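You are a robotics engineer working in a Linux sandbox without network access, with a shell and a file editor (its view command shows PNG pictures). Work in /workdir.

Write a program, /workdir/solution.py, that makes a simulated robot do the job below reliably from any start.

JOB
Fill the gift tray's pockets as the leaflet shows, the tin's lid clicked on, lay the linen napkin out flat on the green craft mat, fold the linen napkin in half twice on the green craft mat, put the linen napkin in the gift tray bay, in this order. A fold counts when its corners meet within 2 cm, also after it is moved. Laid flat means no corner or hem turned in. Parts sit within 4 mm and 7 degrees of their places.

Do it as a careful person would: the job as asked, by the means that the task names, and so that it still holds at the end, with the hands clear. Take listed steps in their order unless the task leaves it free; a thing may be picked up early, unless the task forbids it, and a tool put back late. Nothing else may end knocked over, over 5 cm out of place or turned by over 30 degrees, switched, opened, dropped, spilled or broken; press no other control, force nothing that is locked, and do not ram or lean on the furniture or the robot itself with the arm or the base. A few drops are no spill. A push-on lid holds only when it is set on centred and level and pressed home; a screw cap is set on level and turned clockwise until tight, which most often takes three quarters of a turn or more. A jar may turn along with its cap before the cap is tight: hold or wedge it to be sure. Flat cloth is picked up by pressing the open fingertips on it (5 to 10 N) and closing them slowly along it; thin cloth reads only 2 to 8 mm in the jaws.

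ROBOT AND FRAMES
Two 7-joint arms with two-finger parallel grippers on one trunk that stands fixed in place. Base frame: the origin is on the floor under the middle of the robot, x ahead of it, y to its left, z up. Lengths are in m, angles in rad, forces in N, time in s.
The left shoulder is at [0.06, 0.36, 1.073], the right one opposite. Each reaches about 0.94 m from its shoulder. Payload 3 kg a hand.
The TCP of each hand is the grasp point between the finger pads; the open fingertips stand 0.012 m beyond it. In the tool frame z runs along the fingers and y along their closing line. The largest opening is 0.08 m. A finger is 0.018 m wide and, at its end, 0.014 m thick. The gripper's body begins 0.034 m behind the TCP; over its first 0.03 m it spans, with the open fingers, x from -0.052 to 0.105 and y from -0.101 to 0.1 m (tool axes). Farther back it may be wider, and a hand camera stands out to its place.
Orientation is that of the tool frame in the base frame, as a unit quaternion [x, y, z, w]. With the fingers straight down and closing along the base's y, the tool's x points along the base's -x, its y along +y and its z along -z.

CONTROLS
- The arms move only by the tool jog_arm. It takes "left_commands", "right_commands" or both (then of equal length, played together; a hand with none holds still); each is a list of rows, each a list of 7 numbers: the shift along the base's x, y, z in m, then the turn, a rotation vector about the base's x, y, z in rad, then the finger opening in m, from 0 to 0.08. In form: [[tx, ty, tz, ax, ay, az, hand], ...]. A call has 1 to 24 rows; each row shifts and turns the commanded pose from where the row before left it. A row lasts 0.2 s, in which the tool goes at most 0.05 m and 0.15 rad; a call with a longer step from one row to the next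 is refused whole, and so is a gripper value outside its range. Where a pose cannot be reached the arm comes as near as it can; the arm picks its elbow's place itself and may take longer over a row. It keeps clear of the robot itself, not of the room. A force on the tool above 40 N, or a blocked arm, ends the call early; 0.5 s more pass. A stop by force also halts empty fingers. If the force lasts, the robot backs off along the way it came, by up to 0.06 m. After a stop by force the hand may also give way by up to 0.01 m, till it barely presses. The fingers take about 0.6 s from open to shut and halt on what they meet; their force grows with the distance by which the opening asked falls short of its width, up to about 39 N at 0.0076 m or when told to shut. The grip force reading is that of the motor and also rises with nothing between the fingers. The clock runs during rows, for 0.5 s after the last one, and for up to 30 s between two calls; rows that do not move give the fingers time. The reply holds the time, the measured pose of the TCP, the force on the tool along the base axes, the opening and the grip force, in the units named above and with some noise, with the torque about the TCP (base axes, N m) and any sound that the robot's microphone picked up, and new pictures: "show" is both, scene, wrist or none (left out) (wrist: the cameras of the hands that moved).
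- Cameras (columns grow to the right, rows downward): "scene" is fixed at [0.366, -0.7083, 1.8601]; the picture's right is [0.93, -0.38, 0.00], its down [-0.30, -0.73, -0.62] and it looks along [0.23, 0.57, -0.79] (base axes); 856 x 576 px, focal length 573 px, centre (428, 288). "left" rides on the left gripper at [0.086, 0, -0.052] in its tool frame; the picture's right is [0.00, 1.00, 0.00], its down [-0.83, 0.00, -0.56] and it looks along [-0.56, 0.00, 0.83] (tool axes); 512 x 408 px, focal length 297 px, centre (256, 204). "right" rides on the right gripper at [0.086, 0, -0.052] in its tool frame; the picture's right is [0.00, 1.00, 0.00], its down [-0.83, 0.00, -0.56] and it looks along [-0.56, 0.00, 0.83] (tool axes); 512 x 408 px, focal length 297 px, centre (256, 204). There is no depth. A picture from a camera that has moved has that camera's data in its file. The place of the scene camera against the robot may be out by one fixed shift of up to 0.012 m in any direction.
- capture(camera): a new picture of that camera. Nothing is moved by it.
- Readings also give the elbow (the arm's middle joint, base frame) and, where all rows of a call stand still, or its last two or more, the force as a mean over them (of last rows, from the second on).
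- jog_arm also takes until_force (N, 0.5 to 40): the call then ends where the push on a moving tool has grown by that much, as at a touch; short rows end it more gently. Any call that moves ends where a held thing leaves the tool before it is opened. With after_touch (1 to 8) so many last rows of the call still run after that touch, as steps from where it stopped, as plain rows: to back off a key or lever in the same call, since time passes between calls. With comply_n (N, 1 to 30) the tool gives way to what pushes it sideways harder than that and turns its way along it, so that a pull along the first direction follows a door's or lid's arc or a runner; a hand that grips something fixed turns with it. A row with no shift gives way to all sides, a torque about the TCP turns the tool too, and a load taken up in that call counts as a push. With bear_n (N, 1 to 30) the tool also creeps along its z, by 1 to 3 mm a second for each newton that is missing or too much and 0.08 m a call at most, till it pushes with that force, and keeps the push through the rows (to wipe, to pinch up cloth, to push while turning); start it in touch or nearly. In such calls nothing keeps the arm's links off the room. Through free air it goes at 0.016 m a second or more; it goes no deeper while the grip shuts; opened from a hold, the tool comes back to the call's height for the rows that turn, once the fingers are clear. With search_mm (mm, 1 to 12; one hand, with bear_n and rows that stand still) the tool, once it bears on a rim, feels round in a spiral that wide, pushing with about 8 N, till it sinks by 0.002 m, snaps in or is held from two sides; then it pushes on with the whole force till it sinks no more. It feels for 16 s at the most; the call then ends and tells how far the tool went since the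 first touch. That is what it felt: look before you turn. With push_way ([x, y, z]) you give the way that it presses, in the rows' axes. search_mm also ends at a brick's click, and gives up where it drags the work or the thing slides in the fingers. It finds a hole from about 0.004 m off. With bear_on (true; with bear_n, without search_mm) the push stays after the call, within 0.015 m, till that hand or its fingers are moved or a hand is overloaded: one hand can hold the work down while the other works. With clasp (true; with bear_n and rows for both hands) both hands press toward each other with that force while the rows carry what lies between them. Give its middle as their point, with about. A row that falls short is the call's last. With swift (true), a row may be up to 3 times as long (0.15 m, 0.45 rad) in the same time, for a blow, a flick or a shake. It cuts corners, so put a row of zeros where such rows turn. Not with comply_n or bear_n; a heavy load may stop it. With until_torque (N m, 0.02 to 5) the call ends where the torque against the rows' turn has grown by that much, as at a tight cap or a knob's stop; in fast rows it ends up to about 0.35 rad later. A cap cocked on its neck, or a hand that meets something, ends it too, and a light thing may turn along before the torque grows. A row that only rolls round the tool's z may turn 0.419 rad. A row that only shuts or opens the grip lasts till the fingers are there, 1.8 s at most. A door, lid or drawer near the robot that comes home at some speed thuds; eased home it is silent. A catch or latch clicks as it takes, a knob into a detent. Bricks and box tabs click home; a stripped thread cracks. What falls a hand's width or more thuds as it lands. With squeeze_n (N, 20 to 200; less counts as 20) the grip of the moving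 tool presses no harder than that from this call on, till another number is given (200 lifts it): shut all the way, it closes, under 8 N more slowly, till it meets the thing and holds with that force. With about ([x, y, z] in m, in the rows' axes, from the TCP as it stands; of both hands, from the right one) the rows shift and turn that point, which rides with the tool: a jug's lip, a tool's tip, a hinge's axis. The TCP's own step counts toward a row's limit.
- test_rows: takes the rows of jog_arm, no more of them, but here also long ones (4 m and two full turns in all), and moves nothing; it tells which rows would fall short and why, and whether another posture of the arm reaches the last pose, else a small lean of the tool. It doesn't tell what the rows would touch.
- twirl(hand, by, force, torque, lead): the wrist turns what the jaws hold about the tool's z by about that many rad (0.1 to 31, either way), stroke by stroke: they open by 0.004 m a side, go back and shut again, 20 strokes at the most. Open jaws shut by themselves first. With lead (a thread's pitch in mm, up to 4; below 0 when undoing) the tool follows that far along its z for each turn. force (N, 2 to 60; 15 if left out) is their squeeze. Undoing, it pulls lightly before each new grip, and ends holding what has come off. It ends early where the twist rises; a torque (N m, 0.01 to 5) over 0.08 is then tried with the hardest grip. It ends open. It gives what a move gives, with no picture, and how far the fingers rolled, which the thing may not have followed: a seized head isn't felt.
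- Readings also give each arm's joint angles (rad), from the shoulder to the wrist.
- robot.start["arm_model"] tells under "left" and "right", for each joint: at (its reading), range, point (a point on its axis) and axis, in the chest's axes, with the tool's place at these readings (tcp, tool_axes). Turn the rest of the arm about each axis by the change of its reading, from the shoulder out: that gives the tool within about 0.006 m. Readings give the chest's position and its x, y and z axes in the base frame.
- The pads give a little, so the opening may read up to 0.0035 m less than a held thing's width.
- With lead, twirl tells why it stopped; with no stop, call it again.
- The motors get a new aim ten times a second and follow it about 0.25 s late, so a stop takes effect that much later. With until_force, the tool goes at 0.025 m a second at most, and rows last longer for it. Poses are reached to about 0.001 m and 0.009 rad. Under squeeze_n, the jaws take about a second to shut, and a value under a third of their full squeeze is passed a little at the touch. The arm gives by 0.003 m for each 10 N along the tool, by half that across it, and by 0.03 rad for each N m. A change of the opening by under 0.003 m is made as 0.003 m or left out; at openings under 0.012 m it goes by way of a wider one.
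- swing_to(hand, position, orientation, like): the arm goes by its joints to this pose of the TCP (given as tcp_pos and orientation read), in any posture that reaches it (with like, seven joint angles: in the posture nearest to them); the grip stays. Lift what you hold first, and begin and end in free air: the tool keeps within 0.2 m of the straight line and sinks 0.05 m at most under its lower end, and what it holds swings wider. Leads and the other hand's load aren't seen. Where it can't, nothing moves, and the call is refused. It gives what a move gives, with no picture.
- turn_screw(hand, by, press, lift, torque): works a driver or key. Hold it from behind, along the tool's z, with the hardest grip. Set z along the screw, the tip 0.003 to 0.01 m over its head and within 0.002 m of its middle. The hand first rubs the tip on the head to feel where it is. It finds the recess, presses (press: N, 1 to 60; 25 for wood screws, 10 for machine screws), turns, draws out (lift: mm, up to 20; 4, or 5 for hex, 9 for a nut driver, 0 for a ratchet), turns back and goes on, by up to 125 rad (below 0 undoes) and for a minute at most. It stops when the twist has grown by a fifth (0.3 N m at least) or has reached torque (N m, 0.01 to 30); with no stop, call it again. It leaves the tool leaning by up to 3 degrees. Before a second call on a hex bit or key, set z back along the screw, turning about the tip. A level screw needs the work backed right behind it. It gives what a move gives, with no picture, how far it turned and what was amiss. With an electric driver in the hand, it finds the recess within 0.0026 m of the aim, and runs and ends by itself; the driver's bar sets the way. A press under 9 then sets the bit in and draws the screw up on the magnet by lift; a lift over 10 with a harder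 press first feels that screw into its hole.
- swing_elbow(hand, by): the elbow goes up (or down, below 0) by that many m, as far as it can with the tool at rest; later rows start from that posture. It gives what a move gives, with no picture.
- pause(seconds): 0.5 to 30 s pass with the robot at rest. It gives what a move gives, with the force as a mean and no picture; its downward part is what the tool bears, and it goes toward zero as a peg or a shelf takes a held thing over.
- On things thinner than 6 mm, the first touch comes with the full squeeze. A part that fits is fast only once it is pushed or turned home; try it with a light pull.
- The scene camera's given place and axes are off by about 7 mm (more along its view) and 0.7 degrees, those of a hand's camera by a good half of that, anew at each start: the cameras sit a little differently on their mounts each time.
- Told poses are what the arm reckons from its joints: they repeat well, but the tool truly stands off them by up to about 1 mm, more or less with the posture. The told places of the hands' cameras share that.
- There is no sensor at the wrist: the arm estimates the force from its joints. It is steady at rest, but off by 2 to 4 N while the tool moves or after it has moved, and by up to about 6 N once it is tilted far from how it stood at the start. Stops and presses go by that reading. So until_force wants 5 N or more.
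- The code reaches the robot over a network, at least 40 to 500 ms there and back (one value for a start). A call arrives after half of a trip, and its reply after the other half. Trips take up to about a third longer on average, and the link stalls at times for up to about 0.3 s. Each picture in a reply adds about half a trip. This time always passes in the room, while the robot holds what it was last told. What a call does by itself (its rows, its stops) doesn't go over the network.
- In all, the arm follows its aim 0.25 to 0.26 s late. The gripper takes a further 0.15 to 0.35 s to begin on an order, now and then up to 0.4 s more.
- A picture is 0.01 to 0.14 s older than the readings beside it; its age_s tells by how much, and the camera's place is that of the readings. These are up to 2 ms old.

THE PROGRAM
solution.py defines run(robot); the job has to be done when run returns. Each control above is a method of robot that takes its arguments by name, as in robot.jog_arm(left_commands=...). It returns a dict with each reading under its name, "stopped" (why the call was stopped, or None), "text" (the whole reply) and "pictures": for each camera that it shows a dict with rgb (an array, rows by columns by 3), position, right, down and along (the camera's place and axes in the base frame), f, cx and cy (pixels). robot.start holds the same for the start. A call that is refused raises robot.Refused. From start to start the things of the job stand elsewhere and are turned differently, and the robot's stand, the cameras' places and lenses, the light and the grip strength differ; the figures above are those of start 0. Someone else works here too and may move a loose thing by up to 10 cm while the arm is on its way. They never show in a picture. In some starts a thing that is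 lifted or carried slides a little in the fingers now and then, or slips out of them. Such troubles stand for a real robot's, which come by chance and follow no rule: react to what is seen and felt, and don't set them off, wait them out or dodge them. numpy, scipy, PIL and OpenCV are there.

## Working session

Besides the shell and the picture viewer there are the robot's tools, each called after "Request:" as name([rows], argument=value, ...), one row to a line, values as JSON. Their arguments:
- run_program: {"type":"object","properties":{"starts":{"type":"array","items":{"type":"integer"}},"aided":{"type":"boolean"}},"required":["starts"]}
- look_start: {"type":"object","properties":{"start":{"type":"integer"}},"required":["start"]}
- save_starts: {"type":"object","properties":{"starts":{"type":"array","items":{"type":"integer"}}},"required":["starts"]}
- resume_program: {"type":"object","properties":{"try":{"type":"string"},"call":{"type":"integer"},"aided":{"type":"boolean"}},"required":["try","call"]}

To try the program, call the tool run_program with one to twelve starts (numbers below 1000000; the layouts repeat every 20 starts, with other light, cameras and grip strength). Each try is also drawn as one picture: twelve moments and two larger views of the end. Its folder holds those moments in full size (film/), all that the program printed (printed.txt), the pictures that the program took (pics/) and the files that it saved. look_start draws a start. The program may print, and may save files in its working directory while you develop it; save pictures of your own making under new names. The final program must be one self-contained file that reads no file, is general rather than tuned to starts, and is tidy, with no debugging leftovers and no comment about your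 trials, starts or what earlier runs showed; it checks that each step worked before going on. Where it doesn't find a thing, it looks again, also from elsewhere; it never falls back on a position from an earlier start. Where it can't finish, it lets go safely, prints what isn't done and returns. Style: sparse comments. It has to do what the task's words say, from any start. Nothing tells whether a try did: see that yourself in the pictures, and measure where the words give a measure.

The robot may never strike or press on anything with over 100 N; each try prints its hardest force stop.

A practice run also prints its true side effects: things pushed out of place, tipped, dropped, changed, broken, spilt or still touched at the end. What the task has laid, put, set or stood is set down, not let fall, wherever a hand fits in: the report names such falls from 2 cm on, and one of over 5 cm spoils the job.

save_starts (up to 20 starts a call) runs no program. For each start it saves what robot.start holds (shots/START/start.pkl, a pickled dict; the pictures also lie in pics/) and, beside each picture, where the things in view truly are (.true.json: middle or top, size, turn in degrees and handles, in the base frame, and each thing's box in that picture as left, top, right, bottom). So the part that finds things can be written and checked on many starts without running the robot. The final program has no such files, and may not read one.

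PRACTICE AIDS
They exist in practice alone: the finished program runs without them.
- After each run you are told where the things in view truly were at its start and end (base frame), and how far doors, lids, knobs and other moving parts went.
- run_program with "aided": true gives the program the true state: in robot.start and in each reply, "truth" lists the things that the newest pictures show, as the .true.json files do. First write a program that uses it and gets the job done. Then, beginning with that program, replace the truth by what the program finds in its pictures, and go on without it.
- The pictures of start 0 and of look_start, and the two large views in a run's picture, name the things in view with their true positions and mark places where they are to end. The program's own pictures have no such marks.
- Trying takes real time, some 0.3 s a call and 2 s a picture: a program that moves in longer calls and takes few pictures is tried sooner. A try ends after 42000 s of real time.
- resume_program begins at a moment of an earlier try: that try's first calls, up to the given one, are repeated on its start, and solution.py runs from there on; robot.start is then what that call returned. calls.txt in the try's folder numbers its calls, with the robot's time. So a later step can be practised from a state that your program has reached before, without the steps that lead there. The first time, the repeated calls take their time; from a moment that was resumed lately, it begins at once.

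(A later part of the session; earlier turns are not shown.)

```bash
cd /workdir; sed -n 1,420p src/cloth.py
```

```text
# ---------------------------------------------------------------- handling the napkin

TOUCH = MAT + TIPS
OTHER = {"left": "right", "right": "left"}
FLANK = {"left": 1, "right": -1}
FACING = {"left": np.radians(-90), "right": np.radians(107)}
SWEEP = {"left": np.radians([-125, -58]), "right": np.radians([85, 133])}
HIGHEST = {"left": 1.5, "right": 1.44}
LOWEST = {"left": 1.0, "right": 1.04}
RAISED = np.radians(34)
ONE_LAYER = 0.00205
ROUNDS = 14


def aslant(way, pitch):
    """Fingers toward this bearing and this far above level, the camera on top."""
    return upright(way + np.pi, -SQUARE - pitch)


def stance(hand, xy, yaw, floor=MAT, lean=0.0):
    """The pose that presses both fingertips down at xy, or None where it is out of reach."""
    for lean in sorted(np.radians(np.arange(-31, 23)), key=lambda a: abs(a - lean)):
        ahead = TIPS * np.sin(lean) - 0.007 * np.clip(lean / 0.1, -1, 1)
        pos = at(xy - ahead * heading(yaw), floor - 0.0007 + TIPS * np.cos(lean) + 0.007 * abs(np.sin(lean)))
        if 0.26 < stretch(hand, pos, upright(yaw, lean)) < 0.694:
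            return pos, upright(yaw, lean), lean
    return None


def into_reach(xy):
    """The least shift that lets the right hand pinch at this place."""
    away = xy - SHOULDER["right"][:2]
    return -unit(away) * max(norm(away) - 0.808, 0)


class Pinch:
    """Where and how a hand pinches; slide is the way it goes while it shuts."""

    def __init__(self, hand, xy, yaw, opening, slide=(0, 0), floor=MAT, lean=0.0):
        self.hand, self.xy, self.yaw, self.opening = hand, np.asarray(xy, float), yaw, opening
        self.slide = np.asarray(slide, float)
        self.pose = stance(hand, self.xy, yaw, floor, lean)


def side_pinch(hand, xy, inward, bite, floor=MAT, lean=0.0):
    """Closes evenly along a side with the camera outside, a little askew where the arm reaches no other way."""
    yaw = easy_yaw(hand, xy, bearing(inward), 2 * np.pi)
    pinches = [Pinch(hand, xy, yaw + FLANK[hand] * skew, bite, floor=floor, lean=lean) for skew in np.arange(0, 0.5, 0.06)]
    return next((p for p in pinches if p.pose), pinches[0])


class Hold:
    """Cloth held by one hand or taut between both; its angle is the bearing from the right side to the left one."""

    def __init__(self, rig, width=None, lean=0.0, angle=None):
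        span = (rig.pos("left") - rig.pos("right"))[:2]
        hands = HANDS if angle is None else HANDS[:1]
        self.angle, self.width = (bearing(span), width or norm(span)) if angle is None else (angle, 0.0)
        self.lean = lean
        self.yaws = {h: rig.yaw(h) - self.angle for h in hands}

    def places(self, xy, angle, width=None):
        half = (width or self.width) / 2 * heading(angle)
        return {h: xy + FLANK[h] * half for h in self.yaws}

    def station(self, xy, heights, angle, width=None):
        station = {}
        for (hand, place), z in zip(self.places(xy, angle, width).items(), np.broadcast_to(heights, 2)):
            station[hand] = at(place, z), reaching(hand, at(place, z), upright(angle + self.yaws[hand], self.lean))
        return station

    def within_reach(self, xy, z, angle):
        for _ in range(40):
            place = self.places(xy, angle).get("right")
            if place is None or in_reach("right", at(place, z)):
                break
            xy = xy - 0.005 * heading(radial("right", place) * (z > 0.9))
        return xy


class Napkin:
    """The work on the napkin."""

    def __init__(self, rig, packer):
        self.rig, self.packer = rig, packer
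        self.mat, self.place, self.spot = None, None, None
        self.stage, self.dog_ear = "heaped", None

    @property
    def tray(self):
        return self.packer.tray

    @property
    def bay(self):
        return Frame(self.tray.world(BAY), self.tray.yaw, (0.106, 0.108))

    # ------------------------------------------------------------ looking

    def view_from(self, xy, height):
        rig, xy, lean = self.rig, np.asarray(xy, float), np.radians(-20)
        yaw = float(np.clip(radial("left", xy), -0.3, 0.3))
        pos = viewpoint(at(xy - heading(yaw) * height * 0.15, MAT + height), yaw, lean)
        while stretch("left", pos, upright(yaw, lean)) > 0.68:
            pos, lean = pos - at(heading(radial("left", pos)) * 0.015, 0), lean + 0.03
        rig.travel(*rig.route("left", pos, yaw, lean, OPEN))
        rig.untwist("left")
        return rig.look("left")

    def find_mat(self):
        """Finds the mat, the napkin's place at the corner that both arms reach, and the spot where the napkin is hung."""
        views, guess = [], self.tray.world([0.12, 0.48])
        for _ in range(4):
            views.append(self.view_from(guess - [0.02, 0], 0.58))
            for mat in map(green_area, (views[-1:], views)):
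                if mat is not None and mat.half.min() > 0.255:
                    self.mat, self.place = mat, Frame(mat.world(0.012 - mat.half), mat.yaw, (0, 0))
                    self.spot = np.array([0.48, np.clip(mat.centre[1] - 0.2, 0.12, 0.17)])
                    while norm(self.place.world([0, SIDE]) - SHOULDER["left"][:2]) < 0.29 or self.place.centre[0] < 0.33:
                        self.place.centre = self.place.world([0.005, 0])
                    log("mat", mat.centre, mat.yaw, mat.half, "origin", self.place.centre)  #DBG
                    return
            guess = np.array([0.6, 0.4]) if mat is None else mat.centre
        raise Trouble("the mat was not found")

    def outline(self, view, z):
        mask = napkin_pixels(view, self.mat, self.packer.brown)
        shape = None if mask is None else Outline(view, mask, z)
        if shape is not None:  #DBG
            dbg_shape(self, shape)  #DBG
        return shape

    def survey(self, xy, height=0.44, z=MAT + 0.002):
        for guess, above in ((xy, height), (self.mat.centre, 0.56), (self.tray.world([0.2, 0.06]), 0.5), (self.tray.centre, 0.5)):
            shape = self.outline(self.view_from(guess, above), z)
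            if shape is not None and (shape.seen.mean() < 0.98 or norm(shape.centre - guess) > 0.12):
                shape = self.outline(self.view_from(shape.centre, height + 0.03), z)
            if shape is not None and shape.area > 0.004:
                return shape
        raise Trouble("the napkin was not found")

    def sight(self, hand, turn, z, top, depth):
        """What the hand's camera, at this height, sees of the hanging cloth from top down."""
        rot = aslant(FACING[hand] + 0.4 * turn, RAISED)
        pos = at(self.spot - 0.27 * heading(FACING[hand] + turn), z) - rot.apply(CAMERA_AT)
        self.move({hand: (at(pos, max(pos[2], LOWEST[hand])), rot, OPEN)}, {"rows": 1})
        return Screen(self.rig.look(hand), at(self.spot, top), depth)

    # ------------------------------------------------------------ moves

    def move(self, *stations, **options):
        stopped = self.rig.travel(*stations, **options)
        if stopped:
            raise Trouble(f"a move ended early: {stopped}")

    def lifted(self, hand, by, shift=(0, 0)):
        """The pose of a hand that rises from where it aims."""
        pos, rot = self.rig.aim[hand]
        return pos + at(shift, by), reaching(hand, pos + at(shift, by), rot)

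    def park(self):
        """Takes the right hand out of the way, past the left one if need be."""
        rig = self.rig
        for _ in range(3):
            pos = rig.pos("right")
            if not rig.travel({"right": (at(pos - [0, 0.03, 0], max(pos[2], 0.88)),)}, *rig.route("right", at([0.40, self.tray.centre[1] - 0.32], 1.02), 0.3, 0.0)):
                break
            rig.travel(*rig.route("left", at([0.5, rig.pos("left")[1] + 0.1], max(rig.pos("left")[2], 1.1)), 0.3))
            rig.untwist("left")
        rig.untwist("right")

    def hover(self, pinches, above=0.05):
        if any(p.pose is None for p in pinches):
            raise Trouble("the napkin is out of reach")
        wide = 0.04 * (len(pinches) > 1)
        for p in sorted(pinches, key=lambda p: p.hand):
            self.move(*self.rig.route(p.hand, p.pose[0] + [0, FLANK[p.hand] * wide, above + wide / 2], p.yaw, p.pose[2], p.opening))
        self.move(*({p.hand: (p.pose[0] + UP * z, p.pose[1]) for p in pinches} | {"pace": 0.03} for z in (0.04, 0.018)))
        self.rig.settle(*(p.hand for p in pinches))

    def pinch(self, *pinches, above=0.05, step=0.0065):
        """Sets the fingertips down and closes them along the cloth, without a rest in between."""
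        rig, rows = self.rig, {}
        self.hover(pinches, above)
        steps = int(max(p.opening for p in pinches) / step)
        for p in pinches:
            down = np.r_[p.pose[0] - rig.pos(p.hand), (p.pose[1] * rig.rot(p.hand).inv()).as_rotvec()]
            openings = [*np.linspace(p.opening, 0.013, steps)[1:], 0.0, 0.0, 0.0]
            rows[p.hand] = [[*(down * t), p.opening] for t in (0.4, 0.3, 0.2, 0.1)] + [
                [*(p.slide / len(openings)), 0, 0, 0, 0.02 * (-1) ** i, o] for i, o in enumerate(openings)]
            rig.grip[p.hand] = 0.0
        rig.play(rows, squeeze_n=200)
        for p in pinches: rig.look(p.hand)  #DBG
        rig.travel({p.hand: (rig.pos(p.hand) + UP * 0.025,) for p in pinches} | {"pace": 0.013})
        return all(self.holds(p.hand) for p in pinches)

    def holds(self, hand):
        return self.rig.grip[hand] < 0.01 and self.rig.width(hand) >= 0.0011

    def check(self, *hands):
        for hand in hands:
            if not self.holds(hand):
                raise Trouble(f"the {hand} hand holds no cloth")

    def drop(self, *hands):
        self.rig.travel({h: (None, None, 0.04) for h in hands}, {h: self.lifted(h, 0.08) for h in hands})

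    def abandon(self):
        """Sets down on the mat whatever the hands still hold, and takes them clear."""
        rig = self.rig
        holders = sorted(filter(self.holds, HANDS), key=lambda h: rig.pos(h)[2])
        if max(rig.pos(h)[2] for h in holders or HANDS) < TOUCH + 0.05:
            holders = []
        for hand in HANDS:
            if hand not in holders[-1:]:
                pos = rig.pos(hand)
                aside = at(pos[:2] + [0, FLANK[hand] * 0.12 * (pos[2] > 0.95)], max(pos[2], 0.95))
                rig.travel({hand: (None, None, 0.05)}, {hand: (aside, reaching(hand, aside, rig.rot(hand)))})
        if "right" not in holders[-1:]:
            self.park()
        if "left" not in holders[-1:]:
            rig.travel(*rig.route("left", at(self.place.world([0.2, 0.42]), 1.15), 0.0))
        for hand in holders[-1:]:
            xy = self.place.world([0.1, 0.08] if hand == "right" else [0.2, 0.2])
            for place, z in ((rig.pos(hand), 1.25), (xy + [0.06, 0], 1.2), (xy, TOUCH + 0.03)):
                rig.travel(*rig.route(hand, at(place, z), radial(hand, place)), pace=0.035)
            self.drop(hand)
            self.park()

    def glide(self, hold, xy, z, angle):
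        """Carries the hold gently, rising first."""
        now = np.array([self.rig.pos(h) for h in hold.yaws])
        span = now[0] - now[-1]
        start = np.r_[now.mean(0)[:2], hold.angle, norm(span[:2]), now[0, 2], now[-1, 2]]
        way = np.r_[xy, angle, hold.width, z, z] - start
        n = 4 + int(max(norm(way[:2]) + abs(way[2]) * hold.width / 2, abs(way[2]) * 0.35, abs(way[4])) / 0.03)
        stations = []
        for t in np.arange(1, n + 1) / n:
            s = start + way * np.repeat([0.5 - 0.5 * np.cos(np.pi * t), np.sin(SQUARE * t)], (4, 2))
            stations.append(hold.station(s[:2], s[4:], s[2], s[3]))
        self.move(*stations, {"rows": 3})
        self.rig.settle(*hold.yaws)
        hold.angle = angle
        self.check(*hold.yaws)

    def draw(self, hold, origin, way, angle, path, pace=0.035):
        """Lifts the cloth clear, then draws it along a path of distances from the origin and heights."""
        places = self.mat.local([origin + way * d for d, _ in path])
        places[:, 0] = np.minimum(places[:, 0], self.mat.half[0] - 0.06)
        path = [(hold.within_reach(xy, TOUCH + z, angle), TOUCH + z, angle) for xy, (_, z) in zip(self.mat.world(places), path)]
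        self.glide(hold, *path[0])
        self.rig.look("left")  #DBG
        self.move(*(hold.station(*p) for p in path[1:]), pace=pace)
        self.check(*hold.yaws)

    def shove(self, xy, yaw, path, floor):
        """The left fingertips press on the cloth and take it along a path of places and turns."""
        yaw = easy_yaw("left", xy, yaw, turn=path[-1][1])
        path = [(xy, 0.0)] + path
        presses = [Pinch("left", place, yaw + turn, OPEN, floor=floor) for place, turn in path]
        if any(p.pose is None for p in presses):
            raise Trouble("the napkin is out of reach")
        self.hover(presses[:1])
        stations = [{"left": b.pose[:2], "rows": int(max(norm(b.xy - a.xy) / 0.018, abs(b.yaw - a.yaw) / 0.12)) + 1} for a, b in zip(presses, presses[1:])]
        self.rig.travel({"left": presses[0].pose[:2], "pace": 0.005}, *stations, {"left": (presses[-1].pose[0] + UP * 0.06,), "pace": 0.025})

    # ------------------------------------------------------------ opening it out in the air

    def grab(self, shape, by_top):
        """The left hand takes the napkin and hangs it up: a heap by its top, a folded one by its top layer at the open corner."""
        rig, folded = self.rig, self.stage == "folded"
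        core = shape.core(0.025 if folded else 0.04)
        wanted = shape.centre if by_top else shape.quad[2 if folded else 3 if self.dog_ear is None else self.dog_ear]
        beyond = np.abs(norm(core - SHOULDER["left"][:2], axis=1) - 0.59) - 0.23
        on_rim = self.tray.holds(core, -0.045) & ~self.bay.holds(core, 0.045)
        xy = core[np.argmin(norm(core - wanted, axis=1) + 10 * np.maximum(beyond, 0) + on_rim)]
        floor = MAT + 0.003 * self.tray.holds(xy) + 0.001 * np.clip(SIDE ** 2 / shape.area - 1, 0, 4)
        yaw = self.tray.yaw - SQUARE if self.tray.holds(xy) else radial("left", xy)
        pinches = [Pinch("left", xy, yaw, bite, floor=floor - deeper) for bite, deeper in ((0.035, 0), (0.06, 0), (0.07, 0.002))[not folded:]]
        if by_top and pinches[0].pose:
            pos, _, lean = pinches[0].pose
            self.move(*rig.route("left", pos + UP * 0.1, yaw, lean, 0.04))
            for height in (0.04, 0.02):
                if not self.holds("left"):
                    self.move({"left": (None, None, 0.04)}, {"left": (pos + UP * height,), "pace": 0.015}, {"left": (None, None, 0.0)}, squeeze_n=200)
        for pinch in pinches:
            if not self.holds("left"):
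                self.pinch(pinch, above=0.08)
        self.check("left")
        self.stage = "heaped"
        self.move(*rig.route("left", at(xy + 0.1 * (self.spot - xy), 1.0), yaw), pace=0.035)
        self.move(*rig.route("left", at(xy + 0.6 * (self.spot - xy), 1.25), 0.3), pace=0.035)
        self.move(*rig.route("left", at(self.spot, HIGHEST["left"]), SQUARE, np.radians(-60)), pace=0.035)

    def approach(self, hand, point, way, opening):
        """Brings the raised fingers round a point of the hanging cloth. Tells the way back."""
        way = np.clip(FACING[hand] + wrap(way - FACING[hand], np.pi), *SWEEP[hand])
        back = -at(heading(way), 0.25)
        self.move({hand: (point + 0.08 * back, aslant(way, RAISED), opening)}, {hand: (point + 0.04 * back,), "pace": 0.025},
                  {hand: (point,), "pace": 0.014})
        self.rig.look(hand)  #DBG
        return 0.12 * back * [1, 1, 0]

    def take(self, hand, point, way, opening, side=0, most=OPEN):
        """Closes on a point of the hanging cloth, the finger on that side at rest. Backs off from an empty or too thick bite."""
        back, aside = self.approach(hand, point, way, opening), at(across(heading(way)) * side * 0.45 * opening, 0)
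        self.move(*({hand: (point + t * aside, None, opening * (1 - t))} for t in (0.2, 0.4, 0.6, 1) if side), {hand: (None, None, 0.0)}, squeeze_n=200)
        dbg_take(self.rig, hand, way)  #DBG
        if side: self.rig.look(hand)  #DBG
        bite = self.rig.width(hand) * self.holds(hand)
        if not 0 < bite < most:
            self.move({hand: (point, None, opening)}, {hand: (point + back,)})
        return bite

    def comb(self, hand, tip, way):
        """Draws the nearly shut fingers down over the hanging tip, which turns a dog-ear out."""
        tag("comb"); print("comb", end=" ")  #DBG
        back = self.approach(hand, tip + UP * 0.038, way, OPEN)
        self.move({hand: (None, None, 0.004)})
        self.rig.look(hand)  #DBG
        self.rig.travel({hand: (tip - UP * 0.04,)}, pace=0.005, until_force=12)
        self.rig.look(hand)  #DBG
        self.move({hand: (None, None, OPEN)}, {hand: (tip - UP * 0.04 + back,)})

    def level(self, middle, apart, rots):
        """Swings both hands about each other till they are level, never farther apart than the cloth allows."""
        rig = self.rig
        start, span = (rig.pos("left") + rig.pos("right")) / 2, rig.pos("left") - rig.pos("right")
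        swing = Rot.align_vectors([[0, 1, 0]], [span])[0].as_rotvec()
        turns = {h: (rots[h] * rig.rot(h).inv()).as_rotvec() for h in HANDS}
        stations = []
        for t in np.arange(1, 9) / 8:
            half = Rot.from_rotvec(swing * t).apply(span) * (1 + t * (apart / norm(span) - 1)) / 2
            stations.append({h: (start + t * (middle - start) + FLANK[h] * half, Rot.from_rotvec(turns[h] * t) * rig.rot(h)) for h in HANDS})
        self.move(*stations, pace=0.03)

    def lowest_tip(self, hand):
        """The lowest tip of what the other hand holds, and the bearing along which it lies."""
        top, screens = HIGHEST[OTHER[hand]], []
        for drop in (0.36, 0.22):
            screens = [self.sight(hand, 0, top - drop, top - 0.04, 0.48)]
            if low := screens[0].lowest():
                screens += [self.sight(hand, aside, min(low[0][2], 1.32), low[0][2] + 0.14, 0.2) for aside in (-0.42, 0.42)]
                break
        found = hanging_tip(screens)
        dbg_tip(self.rig, OTHER[hand], found)  #DBG
        if found is None or norm(found[0][:2] - self.spot) > 0.16 or not 0.11 < top - found[0][2] < 0.485:
            raise Trouble("no tip of the napkin hangs free")
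        return found

    def hand_over(self, hand, comb=False):
        """The hand takes the lowest tip of what the other one holds, which then lets go."""
        rig, holder = self.rig, OTHER[hand]
        tag("tip " + hand)  #DBG
        if time.time() - _T0 > V["wall"]: raise SystemError("wall")  #DBG
        if rig.rot(hand).apply(UP)[2] < -0.85:
            self.move(*rig.route(hand, at(self.spot + [0, FLANK[hand] * 0.36], 1.12), FACING[hand] + FLANK[hand] * (np.pi - 0.2), -0.35, OPEN))
        for attempt in range(4):
            turn = attempt % 2 * (0.4 if hand == "right" else 0.28)
            self.move({holder: (at(self.spot, HIGHEST[holder]), aslant(FACING[holder] - turn, np.radians(-30)))}, pace=0.025)
            self.check(holder)
            if comb and not attempt:
                self.comb(hand, *self.lowest_tip(hand))
            tip, way = self.lowest_tip(hand)
            if self.take(hand, tip + UP * (0.016 + 0.005 * (hand == "right") + 0.009 * attempt), way, 0.075):
                break
        self.check(hand)
        self.level(at(self.spot, 1.33), np.clip(norm(rig.pos("left") - rig.pos("right")), 0.12, 0.22), {h: aslant(FACING[h], np.radians(-50)) for h in HANDS})
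        self.check(hand)
        self.move({holder: (None, None, 0.05)}, {holder: (at(self.spot + [0, FLANK[holder] * 0.24], 1.3),)})

    def second_corner(self):
        """The right hand takes the higher of the two corners that hang beside the left hand's. Tells the yaw that untwists the hem."""
        rig, top = self.rig, at(self.spot, 1.41)
        tag("B")  #DBG
        self.move(*rig.route("left", top, 1.5, 0.0), pace=0.025)
        yaws, bites, depth = list(np.radians([-65, -130, -195, 5, 70])), [], 0.017
        for attempt in range(10):
            if not yaws or attempt > 7 + len(bites) or len(bites) > 2:
                break
            yaw = yaws.pop(0)
            self.move(*rig.route("left", top, yaw, 0.0), {"rows": 8})
            self.check("left")
            found = outer_corner([self.sight("right", turn, top[2] - drop, top[2] - 0.19, 0.18) for turn, drop in ((0, 0.22), (-0.42, 0.32), (0.42, 0.32))])
            dbg_corner(rig, yaw, found)  #DBG
            if found is None or not 0.23 < top[2] - found[0][2] < 0.303:
                continue
            tip, hem, side = found
            inward = bearing(top - tip)
            way = bearing(hem) + np.clip(wrap(inward - bearing(hem)), -0.6, 0.6)
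            turn = wrap(FACING["right"] - side * 0.3 - way)
            way = np.clip(FACING["right"] + wrap(way - FACING["right"]), *SWEEP["right"])
            if abs(wrap(way - bearing(hem))) > 0.9 or abs(wrap(way - inward)) > 1.15:
                yaws.insert(0, np.clip(wrap(yaw + turn + 1.2) - 1.2, -3.9, 1.5))
                continue
            bites.append(self.take("right", tip + depth * unit(hem + unit(top - tip)), way, 0.03, side, ONE_LAYER if len(bites) < 2 else OPEN))
            if self.holds("right"):
                wound = wrap(side * (yaw - inward) - 1.83) + 1.83
                log("WOUND", side, np.degrees(wound))  #DBG
                return SQUARE + 2 * np.pi * round((yaw - side * wound - inward) / (2 * np.pi))
            yaws.insert(0, yaw)
            depth = 0.013 if bites[-1] else depth + 0.005
        return None

    def taut_width(self):
        """Draws the hands apart till the hem pulls at them. Tells how far apart they hold it without a pull."""
        rig, pulls = self.rig, []
        while len(pulls) < 7 and (not pulls or pulls[-1] < min(pulls) + 3):
            self.move({h: (rig.aim[h][0] + [0, FLANK[h] * 0.003, 0],) for h in HANDS}, {"rows": 2})
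            pulls.append((rig.force("right") - rig.force("left"))[1] / 2)
        log("PULLS", np.array(pulls), norm(rig.aim["left"][0] - rig.aim["right"][0]))  #DBG
        return norm(rig.aim["left"][0] - rig.aim["right"][0]) - 0.008

    def unfurl(self):
        """Ends with the napkin hanging open from two neighbouring corners."""
        rig = self.rig
        for swap in range(4):
            self.hand_over("right")
            self.hand_over("left", comb=self.dog_ear is not None and not swap)
```

```bash
cd /workdir; sed -n 420,640p src/cloth.py
```

```text
            self.hand_over("left", comb=self.dog_ear is not None and not swap)
            yaw = self.second_corner() if rig.width("left") < ONE_LAYER + 0.001 * (swap > 1) + 0.0001 else None
            if yaw is not None:
                break
            self.move(*rig.route("left", at(self.spot, 1.41), 1.5, 0.0))
        else:
            raise Trouble("no second corner came free")
        tag("lay")  #DBG
        yaw = float(np.clip(yaw, radial("left", self.place.world([0, SIDE])) - 3.45, 1.5))
        log("untwist", np.degrees(yaw))  #DBG
        self.move(*rig.route("left", rig.pos("left") - UP * 0.02, yaw, 0.0))
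        yaws, lean = {"left": yaw, "right": radial("right", self.place.centre) - 1.96}, np.radians(-15)
        self.level(at(self.spot + [0, 0.03], 1.2), 0.272, {h: upright(yaws[h], lean) for h in HANDS})
        self.check(*HANDS)
        hold = Hold(rig, self.taut_width(), lean)
        hold.yaws = {h: yaws[h] - SQUARE for h in HANDS}
        return hold

    def lay(self, hold):
        """Draws the napkin out on the mat toward the robot, brushing its lower hem back first."""
        end = self.place.world([0.032, SIDE / 2 + 0.002])
        run = min(self.mat.half[0] - 0.06 - self.mat.local(end)[0], 0.42)
        self.draw(hold, end, -heading(self.mat.yaw), self.mat.yaw + SQUARE - 0.04,
                  [(-run, 0.355), (0.01 - run, 0.332), (0.05 - run, 0.312), (0.09 - run, 0.288), (-0.16, 0.14), (-0.035, 0.045), (0, 0.026)])
        self.rig.look("left"); self.rig.look("right")  #DBG
        self.drop(*HANDS)
        self.stage = "spread"
        self.park()

    def smooth(self, shape, middle, stretched):
        """Both hands press beside two opposite corners and draw them apart, till the napkin is square about this middle."""
        tag("S")  #DBG
        presses, goals, diagonal = [], {}, self.mat.yaw + np.pi / 4
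        for hand, k in (("right", 0), ("left", 2)):
            inward, least = unit(shape.quad[k - 2] - shape.quad[k]), max(0.036, 2 * min(shape.blunt[k], 0.025) + 0.02)
            inset = next((d for d in np.arange(least, 0.1, 0.004) if depth_in(shape.points, shape.quad[k] + inward * d) > 0.017), 0.1)
            presses.append(Pinch(hand, shape.quad[k] + inward * inset, diagonal, 0.012))
            goal = middle + FLANK[hand] * ((SIDE + stretched) / 2 ** 0.5 - inset) * heading(diagonal)
            goals[hand] = stance(hand, goal, diagonal, lean=presses[-1].pose[2] if presses[-1].pose else 0.0)
        if None in goals.values():
            raise Trouble("the napkin is out of reach")
        self.hover(presses, 0.04)
        self.move({p.hand: p.pose[:2] for p in presses} | {"pace": 0.005}, {h: goal[:2] for h, goal in goals.items()} | {"pace": 0.008, "rows": 5},
                  {h: (goal[0] + UP * 0.06,) for h, goal in goals.items()} | {"pace": 0.02})
        self.park()

    def onto_mat(self, middle):
        local = self.place.local(middle) - SIDE / 2
        return (np.clip(local, -0.002, [0.05, 0.03]) - local) @ self.place.axes

    def toward_right_hand(self, middle):
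        return into_reach(middle - (SIDE / 2 - 0.016) * self.place.axes[1])

    def even_out(self, shift_of):
        """Smooths the napkin till it lies flat and square, and needs no further shift."""
        stretched = 0.0
        for attempt in range(4):
            tag("o")  #DBG
            shape, slack = self.survey(self.place.world([0.17, 0.19])), min(0.0016 * attempt, 0.0033)
            spread, middle = shape.area / SIDE ** 2, shape.quad[::2].mean(0)
            self.dog_ear = int(np.argmax(shape.blunt)) if spread > 0.93 and 0.0095 < shape.blunt.max() < 0.035 else None
            if (shape.is_oblong((0.323, 0.342), (0.323, 0.342), 0.0058 + slack, 0.0058 + slack) and abs(shape.skew) < 0.007 + 2 * slack
                    and norm(shift_of(middle)) < 0.005 and abs(shape.turn - self.mat.yaw) < 0.03):
                return shape
            if spread < (0.8, 0.92, 0.945, 2)[attempt] or shape.blunt.max() > 0.04:
                break
            stretched += np.clip(0.35 * shape.skew, -0.003, 0.003) * (attempt > 0)
            self.smooth(shape, middle + shift_of(middle), stretched)
        raise Trouble("the napkin does not lie flat")

    def flatten(self, shape, by_top):
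        """Lays the napkin flat on the mat, then brings its right hem within the right hand's reach."""
        tag("grab")  #DBG
        self.grab(shape, by_top)
        self.lay(self.unfurl())
        shape = self.even_out(self.onto_mat)
        return self.even_out(self.toward_right_hand) if norm(self.toward_right_hand(shape.quad.mean(0))) > 0.005 else shape

    # ------------------------------------------------------------ folding

    def drape(self, hold, crease, way, angle, bite, thick):
        """Lays the doubled cloth down behind its crease and lets the crease tip over."""
        rig, hang = self.rig, (SIDE - bite) / 2
        self.draw(hold, crease - way * bite / 2, way, angle,
                  [(-hang - 0.05, hang + 0.03), (-hang - 0.005, hang - 0.02), (-0.075, 0.075), (-0.025, 0.03), (0, thick + 0.004)], 0.03)
        rig.look("left")  #DBG
        rig.travel({h: (rig.aim[h][0] + at(way * 0.012, 0.002), None, 0.03) for h in hold.yaws} | {"rows": 4})
        rig.travel({h: self.lifted(h, 0.012, way * 0.04) for h in hold.yaws} | {"pace": 0.015},
                   {h: self.lifted(h, 0.1, way * 0.04) for h in hold.yaws})

    def expect(self, shape, length, width, dent, blunt):
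        dbg_gaps(shape.is_oblong(length, width, dent, blunt))  #DBG
        if dbg_lenient(): return shape  #DBG
        if not shape.is_oblong(length, width, dent, blunt):
            raise Trouble("the napkin's corners do not meet")
        return shape

    def first_fold(self, shape):
        """Both hands lift the napkin by the middles of its side hems."""
        tag("F1")  #DBG
        ends = {"right": shape.quad[:2].mean(0), "left": shape.quad[2:].mean(0)}
        line, way = unit(ends["left"] - ends["right"]), -heading(self.mat.yaw)
        self.pinch(*(side_pinch(h, ends[h] - FLANK[h] * line * V["in1"] + 0.0015 * way, -FLANK[h] * line, V["b1"]) for h in HANDS[::-1]), above=0.04)
        self.check(*HANDS)
        self.stage = "folded"
        crease = self.place.world([max(0.04, 0.42 - self.place.centre[0]), 0.18])
        self.drape(Hold(self.rig), crease, way, self.mat.yaw + SQUARE, V["b1"], 0.003)
        self.park()
        tag("o1")  #DBG
        return self.expect(self.survey(crease - way * 0.085, 0.38, MAT + 0.003), (0.161, 0.173), (0.326, 0.344), 0.007, 0.0085)

    def turn_strip(self, shape):
        """Turns the strip on the mat till it points at the robot, its crease to the right."""
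        tag("R")  #DBG
        angle = bearing(shape.quad[2:].mean(0) - shape.quad[:2].mean(0)) - SQUARE
        turn, end = wrap(self.mat.yaw + SQUARE - angle), np.array([0.17, 0.135])
        while end[1] > 0.088 and norm(self.place.world(end - [0, 0.068]) - SHOULDER["right"][:2]) > 0.77:
            end[1] -= 0.005
        end = self.place.world(end) + into_reach(self.place.world(end - [0, 0.068]))
        self.shove(shape.quad.mean(0), angle, [(self.place.world([0.185, 0.19]), 0.3 * turn), (self.place.world([0.185, 0.17]), 0.7 * turn), (end, turn)], MAT)
        tag("o1b")  #DBG
        return self.expect(self.survey(end, 0.38, MAT + 0.003), (0.324, 0.346), (0.16, 0.175), 0.009, 0.01)

    def second_fold(self, shape):
        """Both hands, leaning apart, lift the strip by the middles of its long sides."""
        tag("F2")  #DBG
        bite, way, line, middle = V["b2"], -heading(self.mat.yaw), across(heading(shape.turn)), shape.quad.mean(0)
        half = line @ (shape.quad[2:].mean(0) - middle) - V["in2"]
        lean = float(np.arcsin(max(0.264 - 2 * half, 0) / 0.38))
        self.pinch(*(side_pinch(h, middle + FLANK[h] * half * line, -FLANK[h] * line, bite, MAT + 0.0037 - V["press"], lean) for h in HANDS[::-1]),
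                   above=0.04, step=V["step"])
        self.check(*HANDS)
        crease = self.place.world([max(0.06, 0.42 - self.place.centre[0]), max(self.place.local(shape.centre)[1], 0.1)])
        self.drape(Hold(self.rig, lean=lean), crease, way, self.mat.yaw + SQUARE, bite, 0.006)
        self.park()
        tag("o2")  #DBG
        shape = self.survey(crease - way * 0.085, 0.28, MAT + 0.005)
        closeups(self, shape)  #DBG
        return self.expect(shape, (0.162, 0.173), (0.162, 0.173), 0.007, 0.009)

    # ------------------------------------------------------------ stowing

    def line_up(self, shape, goal):
        """Slides the packet along the mat and sets it square to the tray."""
        tag("U")  #DBG
        middle, turn = shape.quad.mean(0), wrap(self.tray.yaw - shape.turn)
        self.shove(middle + 0.025 * heading(shape.turn), shape.turn,
                   [(middle + t * (goal - middle) + 0.025 * heading(self.tray.yaw), t * turn) for t in (0.4, 0.7, 1)], MAT + 0.002)
        tag("o2b")  #DBG
        return self.expect(self.survey(goal, 0.28, MAT + 0.005), (0.16, 0.175), (0.16, 0.175), 0.009, 0.011)

    def stow(self, shape):
        """Takes the packet by its closed corner and draws it over the rim into the bay."""
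        tag("refind")  #DBG
        self.move(*self.rig.route("left", at(self.place.world([0.15, 0.35]), 1.05), 0.0))
        self.packer.refind_tray()
        self.park()
        rig, way, goal, inner = self.rig, -unit(self.tray.axes.sum(0)), self.bay.world([0.012, 0]), V["inner"]
        shape = self.line_up(shape, goal - way * 0.335)
        tag("T")  #DBG
        bite = inner + 0.012
        pinch = Pinch("left", shape.quad[0] + way * (bite / 2 - inner), bearing(way) + SQUARE, bite, -way * (bite - 0.008) / 2, MAT + 0.002)
        self.pinch(pinch, above=0.06)
        self.check("left")
        start, end = rig.pos("left")[:2], goal + way * (norm(shape.quad[0] - shape.quad.mean(0)) - inner + 0.01)
        self.move({"left": (at(start + way * 0.02, V["lift"]), upright(pinch.yaw))}, {"left": (at(end - way * 0.04, V["lift"]),)},
                  {"left": (at(end, RIM + TIPS + 0.004),)}, pace=0.015)
        rig.look("left")  #DBG
        rig.travel({"left": (None, None, 0.04), "rows": 4})
        rig.travel({"left": (at(end + way * 0.015, 0.8),), "pace": 0.01}, {"left": (at(end + way * 0.015, 0.88),)})

    def centre_in_bay(self):
        """Slides the packet off the rim where it rests on it."""
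        for attempt in range(4):
            tag("o3")  #DBG
            shape = self.survey(self.bay.centre, 0.3, MAT + 0.008)
            off, turn = self.bay.local(shape.quad.mean(0)), wrap(self.bay.yaw - shape.turn)
            log("BAY", off, np.degrees(turn), self.bay.half - np.abs(self.bay.local(shape.points)).max(0))  #DBG
            if self.bay.holds(shape.points, 0.003).all():
                closeups(self, shape, True)  #DBG
                return self.expect(shape, (0.158, 0.178), (0.158, 0.178), 0.011, 0.013)
            if attempt == 3 or norm(off) > 0.08:
                raise Trouble("the napkin does not lie in the bay")
            tag("C"); print("C", end=" ")  #DBG
            press = np.clip(off, -0.03, 0.03)
            self.shove(self.bay.world(press), self.bay.yaw - SQUARE - turn / 2, [(self.bay.world(np.clip(press - off, -0.03, 0.03)), turn)], MAT + 0.005)

    def work(self):
        """Does the job from the opening out to the stowing, and over again where a step fails."""
        self.park()
        self.find_mat()
        guess, problem = self.tray.world([0.21, 0.065]), None
        for attempt in range(ROUNDS):
            if time.time() - _T0 > V["wall"]: raise Trouble("wall")  #DBG
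            tag("o0"); print("|", end=" ")  #DBG
            shape, guess = self.survey(guess), self.place.world([0.17, 0.19])
            try:
                shape = self.flatten(shape, self.stage == "heaped" and attempt % 2 == 0)
                self.stow(self.second_fold(self.turn_strip(self.first_fold(shape))))
                self.centre_in_bay()
                if dbg_again(self): continue  #DBG
                return
            except Trouble as trouble:
                dbg_trouble(trouble)  #DBG
                problem = trouble
                self.abandon()
        raise problem
```

```bash
cd /workdir; cat src/see_cloth.py src/dbg.py src/xlib4.py src/x26.py; cat tools.py an19.py lg.sh
```

```text
# ---------------------------------------------------------------- seeing the mat and the napkin

MAT = 0.742
SIDE = 0.335
CORNERS = np.array([(-1, -1), (1, -1), (1, 1), (-1, 1)])


def redness(rgb):
    light = np.log(cv2.GaussianBlur(rgb.astype(np.float32), (0, 0), 0.8) + 4)
    return light[..., 0] - light[..., 1]


def grown(mask, by):
    return cv2.dilate(mask.astype(np.uint8), cv2.getStructuringElement(cv2.MORPH_ELLIPSE, (2 * by + 1,) * 2)) > 0


def biggest(mask, weight=None):
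    labels, count = ndimage.label(mask)
    if not count:
        return mask
    return labels == 1 + np.argmax(ndimage.sum(mask if weight is None else weight, labels, range(1, count + 1)))


class Frame:
    """A level rectangle: local x points away from the robot, local y to its left."""

    def __init__(self, centre, yaw, half):
        self.centre, self.yaw, self.half = np.asarray(centre, float), yaw, np.asarray(half, float)
        self.axes = np.array([heading(yaw), across(heading(yaw))])

    def local(self, xy):
        return (np.asarray(xy, float)[..., :2] - self.centre) @ self.axes.T

    def world(self, xy):
        return self.centre + np.asarray(xy, float) @ self.axes

    def holds(self, xy, margin=0.0):
        return np.all(np.abs(self.local(xy)) <= self.half - margin, axis=-1)


def enclosing(points):
    """The smallest Frame round the points."""
    yaw = wrap(np.radians(cv2.minAreaRect(np.float32(points) * 1000)[2]), np.pi / 2)
    turned = Frame((0, 0), yaw, (0, 0))
    low, high = turned.local(points).min(0), turned.local(points).max(0)
    return Frame(turned.world((low + high) / 2), yaw, (high - low) / 2)


def depth_in(polygon, xy):
    return cv2.pointPolygonTest(np.float32(polygon * 1000), (float(xy[0]) * 1000, float(xy[1]) * 1000), True) / 1000


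def green_area(views):
    chart = Chart((0.7, 0.3), np.array([0.55, 0.75]), 0.003)
    green = sum(chart.draw(v, np.float32((redness(v.rgb) < -0.17) & (v.rgb[..., 1] > 0.97 * v.rgb[..., 2])), MAT) for v in views)
    green = biggest(ndimage.binary_opening(green > 0.5, iterations=2))
    return enclosing(chart.xy[green]) if green.sum() > 1000 else None


def napkin_pixels(view, mat, brown):
    red = redness(view.rgb)
    sure = ndimage.binary_opening(red > brown + 0.18, iterations=1)
    if sure.sum() < 150:
        return None
    level = np.median(red[biggest(sure)])
    sure = ndimage.binary_opening(red > level - 0.17, iterations=1)
    grid = np.stack(np.meshgrid(np.arange(view.size[0]), np.arange(view.size[1])), -1)
    over_mat = mat.holds(view.on_plane(grid, MAT), 0.012)
    mask = sure | (over_mat & (red > level - 0.55)) | (grown(sure, 2) & (red > level - 0.28))
    return ndimage.binary_fill_holes(biggest(mask, sure))


class Outline:
    """The napkin's outline on a level plane, in steps of 2 mm."""
    STEP = 0.002

    def __init__(self, view, mask, z):
        contour = max(cv2.findContours(cv2.resize(mask.astype(np.uint8), None, fx=2, fy=2, interpolation=cv2.INTER_NEAREST),
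                                       cv2.RETR_EXTERNAL, cv2.CHAIN_APPROX_NONE)[0], key=len)[:, 0]
        cut = grown(view.clear < 1, 2)[contour[:, 1] // 2, contour[:, 0] // 2]
        pixels = ndimage.gaussian_filter1d((contour - 0.5) / 2, 2.0, axis=0, mode="wrap")
        points = view.on_plane(pixels, z)[:, :2]
        away = norm(points - view.pos[:2], axis=1)
        points = view.pos[:2] + (points - view.pos[:2]) * np.minimum(1, 0.9 / away)[:, None]
        path = np.r_[0, np.cumsum(norm(np.diff(points, axis=0), axis=1))]
        marks = np.arange(0, path[-1], self.STEP)
        self.points = np.stack([np.interp(marks, path, points[:, i]) for i in (0, 1)], 1)
        self.seen = np.interp(marks, path, 1.0 * (cut | (away > 0.9))) < 0.01
        moments = cv2.moments(np.float32(self.points * 1000))
        self.area = moments["m00"] / 1e6
        self.centre = np.array([moments["m10"], moments["m01"]]) / max(moments["m00"], 1) / 1000
        self.quad = quad = self.quadrangle()
        self.sides = norm(quad - np.roll(quad, 1, 0), axis=1)
        self.skew = norm(quad[1] - quad[3]) - norm(quad[0] - quad[2])
        self.turn = bearing(quad[1] + quad[2] - quad[0] - quad[3])
        self.dent = max(abs(depth_in(quad, p)) for p in self.points)
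        self.blunt = norm(self.points - quad[:, None], axis=2).min(1)

    def core(self, depth):
        """The places that lie this far inside the outline, or as far as any does."""
        places = Chart(self.centre, 0.2, 0.006).xy.reshape(-1, 2)
        depths = np.array([depth_in(self.points, xy) for xy in places])
        return places[depths >= min(depth, depths.max())]

    def quadrangle(self):
        """The corners of the four lines that fit the outline: near right, far right, far left, near left."""
        box = enclosing(self.points)
        local, lines = box.local(self.points), []
        for axis, side in ((1, -1), (0, 1), (1, 1), (0, -1)):
            points = self.points[(np.abs(local[:, 1 - axis]) < 0.85 * box.half[1 - axis]) & (side * local[:, axis] > box.half[axis] - 0.035)]
            if len(points) < 20:
                return box.world(box.half * CORNERS)
            vx, vy, x, y = cv2.fitLine(np.float32(points * 1000), cv2.DIST_L1, 0, 0.01, 0.001).ravel()
            lines.append(np.cross([x / 1000, y / 1000, 1], [vx, vy, 0]))
        crossings = np.cross(np.roll(lines, 1, 0), lines)
        return crossings[:, :2] / crossings[:, 2:]

    def is_oblong(self, length, width, dent, blunt):
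        """Whether the sides along x and along y lie within these bounds, straight and with sharp corners."""
        low, high = np.array([width, length] * 2).T
        return bool(np.all((low <= self.sides) & (self.sides <= high)) and self.dent <= dent and self.blunt.max() <= blunt)


# ---------------------------------------------------------------- development only
import time, json, traceback
np.set_printoptions(precision=4, suppress=True, linewidth=200)
_T0 = time.time()
_LOG = open('log.txt', 'w')
_PICS = open('pics.jsonl', 'w')
TRUTH = {}
TAG = ['']
def log(*a):
    print(*a, file=_LOG); _LOG.flush()
def tag(s):
    TAG[0] = s; log('##', s)
def _truth(reply):
    for t in reply.get('truth', []) or []:
        TRUTH[t['name']] = t
def dbg_init(rig):
    _truth(rig.robot.start); rig.ncall = 0
    if 'left_tcp_pos' not in rig.state:
        rig.call('pause', seconds=0.5)
    for h in HANDS:
        rig.grip[h] = 0.0 if rig.state[h + '_finger_force'] > 3 else min(OPEN, rig.width(h))
def dbg_call(rig, control, arguments, reply):
    rig.ncall += 1
    _truth(reply)
    for c, p in (reply.get('pictures') or {}).items():
        n = [t for t in reply.get('truth', []) or [] if t['name'] == 'linen napkin']
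        print(json.dumps(dict(call=rig.ncall, cam=c, tag=TAG[0], truth=reply.get('truth'), mount=list(rig.mount.get(c, np.zeros(6))),
              state={k: v for k, v in rig.state.items() if k.startswith(c + '_')})), file=_PICS); _PICS.flush()
        log(f"{rig.ncall} pic {c}", *([n[0]["own_corners"], n[0]["lies_open"], n[0]["top_z"]] if n and TAG[0] not in NAMES and TAG[0] != "prep" else []))
    if 't' in reply:
        hs = [h for h in HANDS if h + '_commands' in arguments or arguments.get('hand') == h] or HANDS
        opts = {k: v for k, v in arguments.items() if not k.endswith('_commands')}
        extra = [l for l in reply['text'].splitlines() if not l.startswith(('t:', 'left_', 'right_', 'chest', 'left joints allow', 'right joints allow'))]
        log(f"{rig.ncall} t{reply['t']:.1f} w{time.time() - _T0:.0f} {control[:3]}", opts or '',
            *[f"{h[0].upper()} {reply[h + '_tcp_pos']} F{reply[h + '_contact_force']} g{reply[h + '_grip_width']} {reply[h + '_finger_force']}N q{[round(x, 2) for x in reply[h + '_joint angles']]}" for h in hs], *extra)
def own(rig=None):
    return np.array(TRUTH['linen napkin']['own_corners'])
KEYS={0: [0.5045, 0.2239, 1.0019, 0.4455, -0.7401, 1.0078], 1: [0.4825, 0.0552, 1.001, 0.4407, -0.2865, 1.0281], 2: [0.5672, 0.1374, 1.0884, 0.4096, -0.3438, 1.0205], 3: [0.5424, 0.433, 1.0233, 0.4055, -0.0625, 1.0859], 4: [0.6522, 0.1412, 1.0043, 0.4503, -0.3028, 1.0163], 5: [0.5143, 0.1981, 1.0829, 0.4838, -0.2006, 1.0265], 6: [0.608, 0.1616, 1.0622, 0.5004, -0.2942, 0.9942], 7: [0.4968, 0.1637, 1.0355, 0.5921, -0.22, 1.0062], 8: [0.6512, 0.2378, 1.0629, 0.5819, -0.2793, 0.9965], 9: [0.6437, 0.1803, 1.0487, 0.4988, -0.2137, 0.9944], 10: [0.4718, 0.2329, 0.9857, 0.5518, -0.1617, 1.0091], 11: [0.4782, 0.2186, 1.0223, 0.5694, -0.2033, 0.9887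], 12: [0.5613, 0.2581, 1.0586, 0.5896, -0.2763, 1.0504], 13: [0.5546, 0.3562, 0.9852, 0.6297, -0.1465, 0.9944], 14: [0.568, 0.2035, 1.0897, 0.6045, -0.2814, 0.995], 15: [0.6053, 0.1941, 1.0828, 0.4809, -0.2229, 1.0728], 16: [0.6344, 0.2862, 1.0479, 0.4961, -0.2771, 1.0092], 17: [0.5786, 0.2273, 1.0855, 0.5713, -0.245, 1.069], 18: [0.602, 0.3055, 1.054, 0.5494, -0.2562, 1.0914], 19: [0.4819, 0.0565, 1.0174, 0.5727, -0.3296, 1.0744]}
def which(robot):
    v = np.array(robot.start['left_tcp_pos'] + robot.start['right_tcp_pos'])
    return min(KEYS, key=lambda k: np.abs(v - KEYS[k]).sum())
NAMES=dict(tin='candle tin',cup='votive cup',lid='tin lid',candle='votive candle',matchbox='matchbox',vial='sealed scent vial')
def dbg_part(what, part, pose):
    t = TRUTH.get(NAMES[part.name])
    if t is None or pose is None: return log(what, part.name, pose, t and t['centre'])
    c = placed(pose, [[0, 0, part.height / 2]])[0]
    log(what, part.name, 'err', ((c - t['centre']) * 1000).round(1), 'true', t['centre'], t['foot_top_z'], 'tilt', t['tilt'], '' if part.round else round(float(np.degrees(wrap(pose[5] - np.radians(t['yaw']), np.pi))), 1))
import os
V = dict(depth=0.016, depthB=0.017, open=0.075, open2=0.03, swaps=3, b1=0.051, b2=0.08, lenient={}, in1=0.016, in2=0.016, inner=0.035, lift=0.795, wall=4600, again=3600,
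         fill=False, press=0.005, step=0.0065, ease=0.008, hem=0.002)
ORDER = [3, 13, 0, 10, 8, 5, 1, 9, 14, 4, 11, 6]
def aided(f):
    return lambda *a: f(*a) if 'linen napkin' in TRUTH else None
def mm(x):
    return np.round(np.asarray(x) * 1000).astype(int).tolist()
def dbg_shape(nap, s):
    t = TRUTH.get('linen napkin'); extra = ''
    if t:
        c = own(); d = c[:, :2] - c[:, :2].mean(0); o = c[[int(np.argmax(d @ k)) for k in CORNERS]]
        extra = ('open', t['lies_open'], 'true', mm(norm(o - np.roll(o, 1, 0), axis=1)), mm(norm(o[1] - o[3]) - norm(o[0] - o[2])), 'z', mm(o[:, 2] - MAT), 'top', mm(t['top_z'] - MAT))
        if TAG[0] == 'o': print('=%d' % (100 * t['lies_open']), end=' ')
    log('SHAPE', TAG[0], mm(s.sides), 'skew', mm(s.skew), 'dent %.1f' % (s.dent * 1000), 'blunt', mm(s.blunt), 'area %.3f' % (s.area / SIDE ** 2), 'at', mm(nap.place.local(s.quad[0])), *extra)
def dbg_gaps(ok):
    if 'linen napkin' not in TRUTH: return print(TAG[0], '+' if ok else '-', end=' ')
    c = own(); n = 2 if TAG[0].startswith('o1') else 6; d = sorted(1000 * norm(c[i] - c[j]) for i in range(4) for j in range(i))[n - 1]
    log('GAPS', TAG[0], int(d), ok, mm(c - c.mean(0)), mm(TRUTH['linen napkin']['top_z'] - MAT))
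    if not (ok and TAG[0].endswith('b')): print('%s:%d%s' % (TAG[0], d, '+' if ok else '-'), end=' ')
@aided
def dbg_tip(rig, holder, found):
    c = own(); log('TIP', holder, 'hang', mm(np.sort(rig.pos(holder)[2] - c[:, 2])), found and mm(found[0] - c[np.argmin(c[:, 2])]), found and np.degrees(found[1]))
    if TAG[0] == 'tip right': print('.', end='')
def dbg_take(rig, hand, way):
    if TAG[0] == 'B': print('b%d' % (rig.width(hand) * 1e4), end='')
    log('TAKE', hand, np.degrees(way).round(), rig.width(hand), 'linen napkin' in TRUTH and mm(norm(own() - rig.pos(hand), axis=1).min()))
@aided
def dbg_corner(rig, yaw, found):
    c = own(); c = c[np.argsort(-c[:, 2])]; p = rig.pos('left')
    log('CORNER yaw', np.degrees(yaw).round(), 'B', mm(c[1] - p), 'D', mm(c[2] - p), found and ('err', mm(found[0] - c[1]), round(np.degrees(bearing(found[1]))), int(found[2])))
def dbg_trouble(e):
    log('TROUBLE', TAG[0], e)
    if 'meet' not in str(e) and 'flat' not in str(e): print('!' + TAG[0], str(e)[-16:] if 'early' not in str(e) else str(e)[20:60], end='; ')
def dbg_again(nap):
    print('DONE@%d' % (time.time() - _T0), end=' '); log('DONE')
    return time.time() - _T0 < V['again']
def dbg_lenient():
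    if 'linen napkin' not in TRUTH: return False
    c = own(); n = 2 if TAG[0].startswith('o1') else 6
    return sorted(1000 * norm(c[i] - c[j]) for i in range(4) for j in range(i))[n - 1] < V['lenient'].get(TAG[0][:2], 0)
def guarded(f):
    def run(robot):
        try: f(robot)
        except Trouble as e: log('TROUBLE', e); print('END', TAG[0], str(e)[:80])
        except SystemError: print('WALL')
        except Exception: log(traceback.format_exc()); print(traceback.format_exc()[-400:])
    return run
def begin(robot):
    rig = Rig(robot); packer = Packer(rig); tag('prep'); packer.prepare()
    if V['fill']: packer.fill(); print('filled', end=' ')
    tag('mat'); return Napkin(rig, packer)
def closeups(nap, shape, bay=False):
    rig = nap.rig; t = TAG[0]; tag('V'); q = shape.quad
    try:
        for way, z, lean in ((-0.75 * np.pi, 0.06 + 0.01 * bay, 0.3),):
            yaw = easy_yaw('left', q[2], way, 2 * np.pi); p = at(q[2] + heading(way) * 0.03, MAT + z)
            nap.move(*rig.route('left', p + UP * 0.06, yaw, lean, OPEN), {'left': (p,)}); rig.look('left'); nap.move({'left': (p + UP * 0.08,)})
    except Trouble as e: log('no closeup', e)
    tag(t)
@guarded
def run(robot):
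    k = which(robot); i = ORDER.index(k); V.update(fill=i % 4 == 2, b2=[0.051, 0.08][i % 2], lenient=dict(o1=25, o2=50, o3=60), wall=4700, again=3500); log(V)
    begin(robot).work()
import json,glob,os,sys,pickle,cv2,numpy as np
from mont import mont
np.set_printoptions(precision=4,suppress=True,linewidth=200)
def loadpic(png):
    p=json.load(open(png[:-4]+'.json')); p['rgb']=cv2.imread(png)[:,:,::-1].copy(); p['file']=png; return p
def pics(run):
    files=sorted([f for f in glob.glob(run+'/pics/*.png') if not os.path.basename(f).startswith('000_')],key=lambda f:int(os.path.basename(f).split('_')[0]))
    meta=[json.loads(l) for l in open(run+'/pics.jsonl')] if os.path.exists(run+'/pics.jsonl') else []
    files=files[len(files)-len(meta):] if meta else files
    return [dict(m,file=f) for f,m in zip(files,meta)]
def load(mods):
    g={}
    src=''.join(open(f'/workdir/src/{m}.py').read() for m in mods)
    g.update(log=lambda *a:None,tag=lambda s:None,dump=lambda *a,**k:None)
    exec(compile(src,'src','exec'),g); return g
def sheet(runs,tags,out,cols=None,scale=0.5,cams=('left','right')):
    F=[];L=[]
    for r in runs:
        for p in pics(r):
            if p['cam'] in cams and (tags is None or any(p['tag']==t or (t.endswith('*') and p['tag'].startswith(t[:-1])) for t in tags)):
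                F.append(p['file']);L.append(f"{r.split('start')[-1]} {p['tag']} #{p['call']}{p['cam'][0]}")
    mont(F,out,cols or 6,scale,L)
if __name__=='__main__':
    runs=sorted(sum([glob.glob('runs/'+x) for x in sys.argv[1].split(',')],[]),key=lambda r:(r.split('_')[0],int(''.join(c for c in r.split('start')[-1].split('_')[0] if c.isdigit()) or 0)))
    sheet(runs,None if sys.argv[2]=='all' else sys.argv[2].split(','),'v/a.png',int(sys.argv[3]),float(sys.argv[4]))
from tools import *
rows=[]
for r in sorted(sum([glob.glob('runs/'+x) for x in sys.argv[1].split(',')],[])):
    P=pics(r)
    for i,p in enumerate(P):
        if p['tag']=='F2' and (i==0 or P[i-1]['tag']!='F2') and i+4<len(P):
            seg=P[i:i+5]; ims=[]
            for q,(y0,y1,x0,x1) in zip(seg,[(208,408,156,356),(208,408,156,356),(68,408,156,356),(208,408,156,356),(20,360,90,430)]):
                im=cv2.convertScaleAbs(cv2.imread(q['file'])[y0:y1,x0:x1],alpha=1.9 if q['tag']=='F2' else 1.4); ims.append(cv2.resize(im,(int(im.shape[1]*240/im.shape[0]),240),interpolation=cv2.INTER_CUBIC))
            def rel(q):
                n=[t for t in q['truth'] or [] if t['name']=='linen napkin']
                return ((np.array(n[0]['own_corners'])-q['state']['left_tcp_pos'])*1000).round().astype(int).tolist() if n else None
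            cv2.putText(ims[0],r[14:]+' #%d'%p['call'],(4,16),0,0.55,(255,255,0),2); rows.append(np.hstack(ims))
            print(r[14:],p['call'],'w',seg[0]['state']['right_grip_width'],seg[1]['state']['left_grip_width'],'pinch',rel(seg[1]),'hang',rel(seg[2]))
if len(rows)%2: rows.append(rows[0]*0)
cv2.imwrite('v/a.png',np.vstack([np.hstack(rows[i:i+2]) for i in range(0,len(rows),2)]))
#!/bin/bash
sed -E 's/ q\[[^]]*\]//g; s/\{.seconds.: 0.5\}//; s/stops so far: [0-9]+, the hardest at [0-9]+ N//; s/hand out of reach, approached as far as the arm can/OOR/; s/ w[0-9]+ jog//' "$@" | cut -c1-${W:-200}
```

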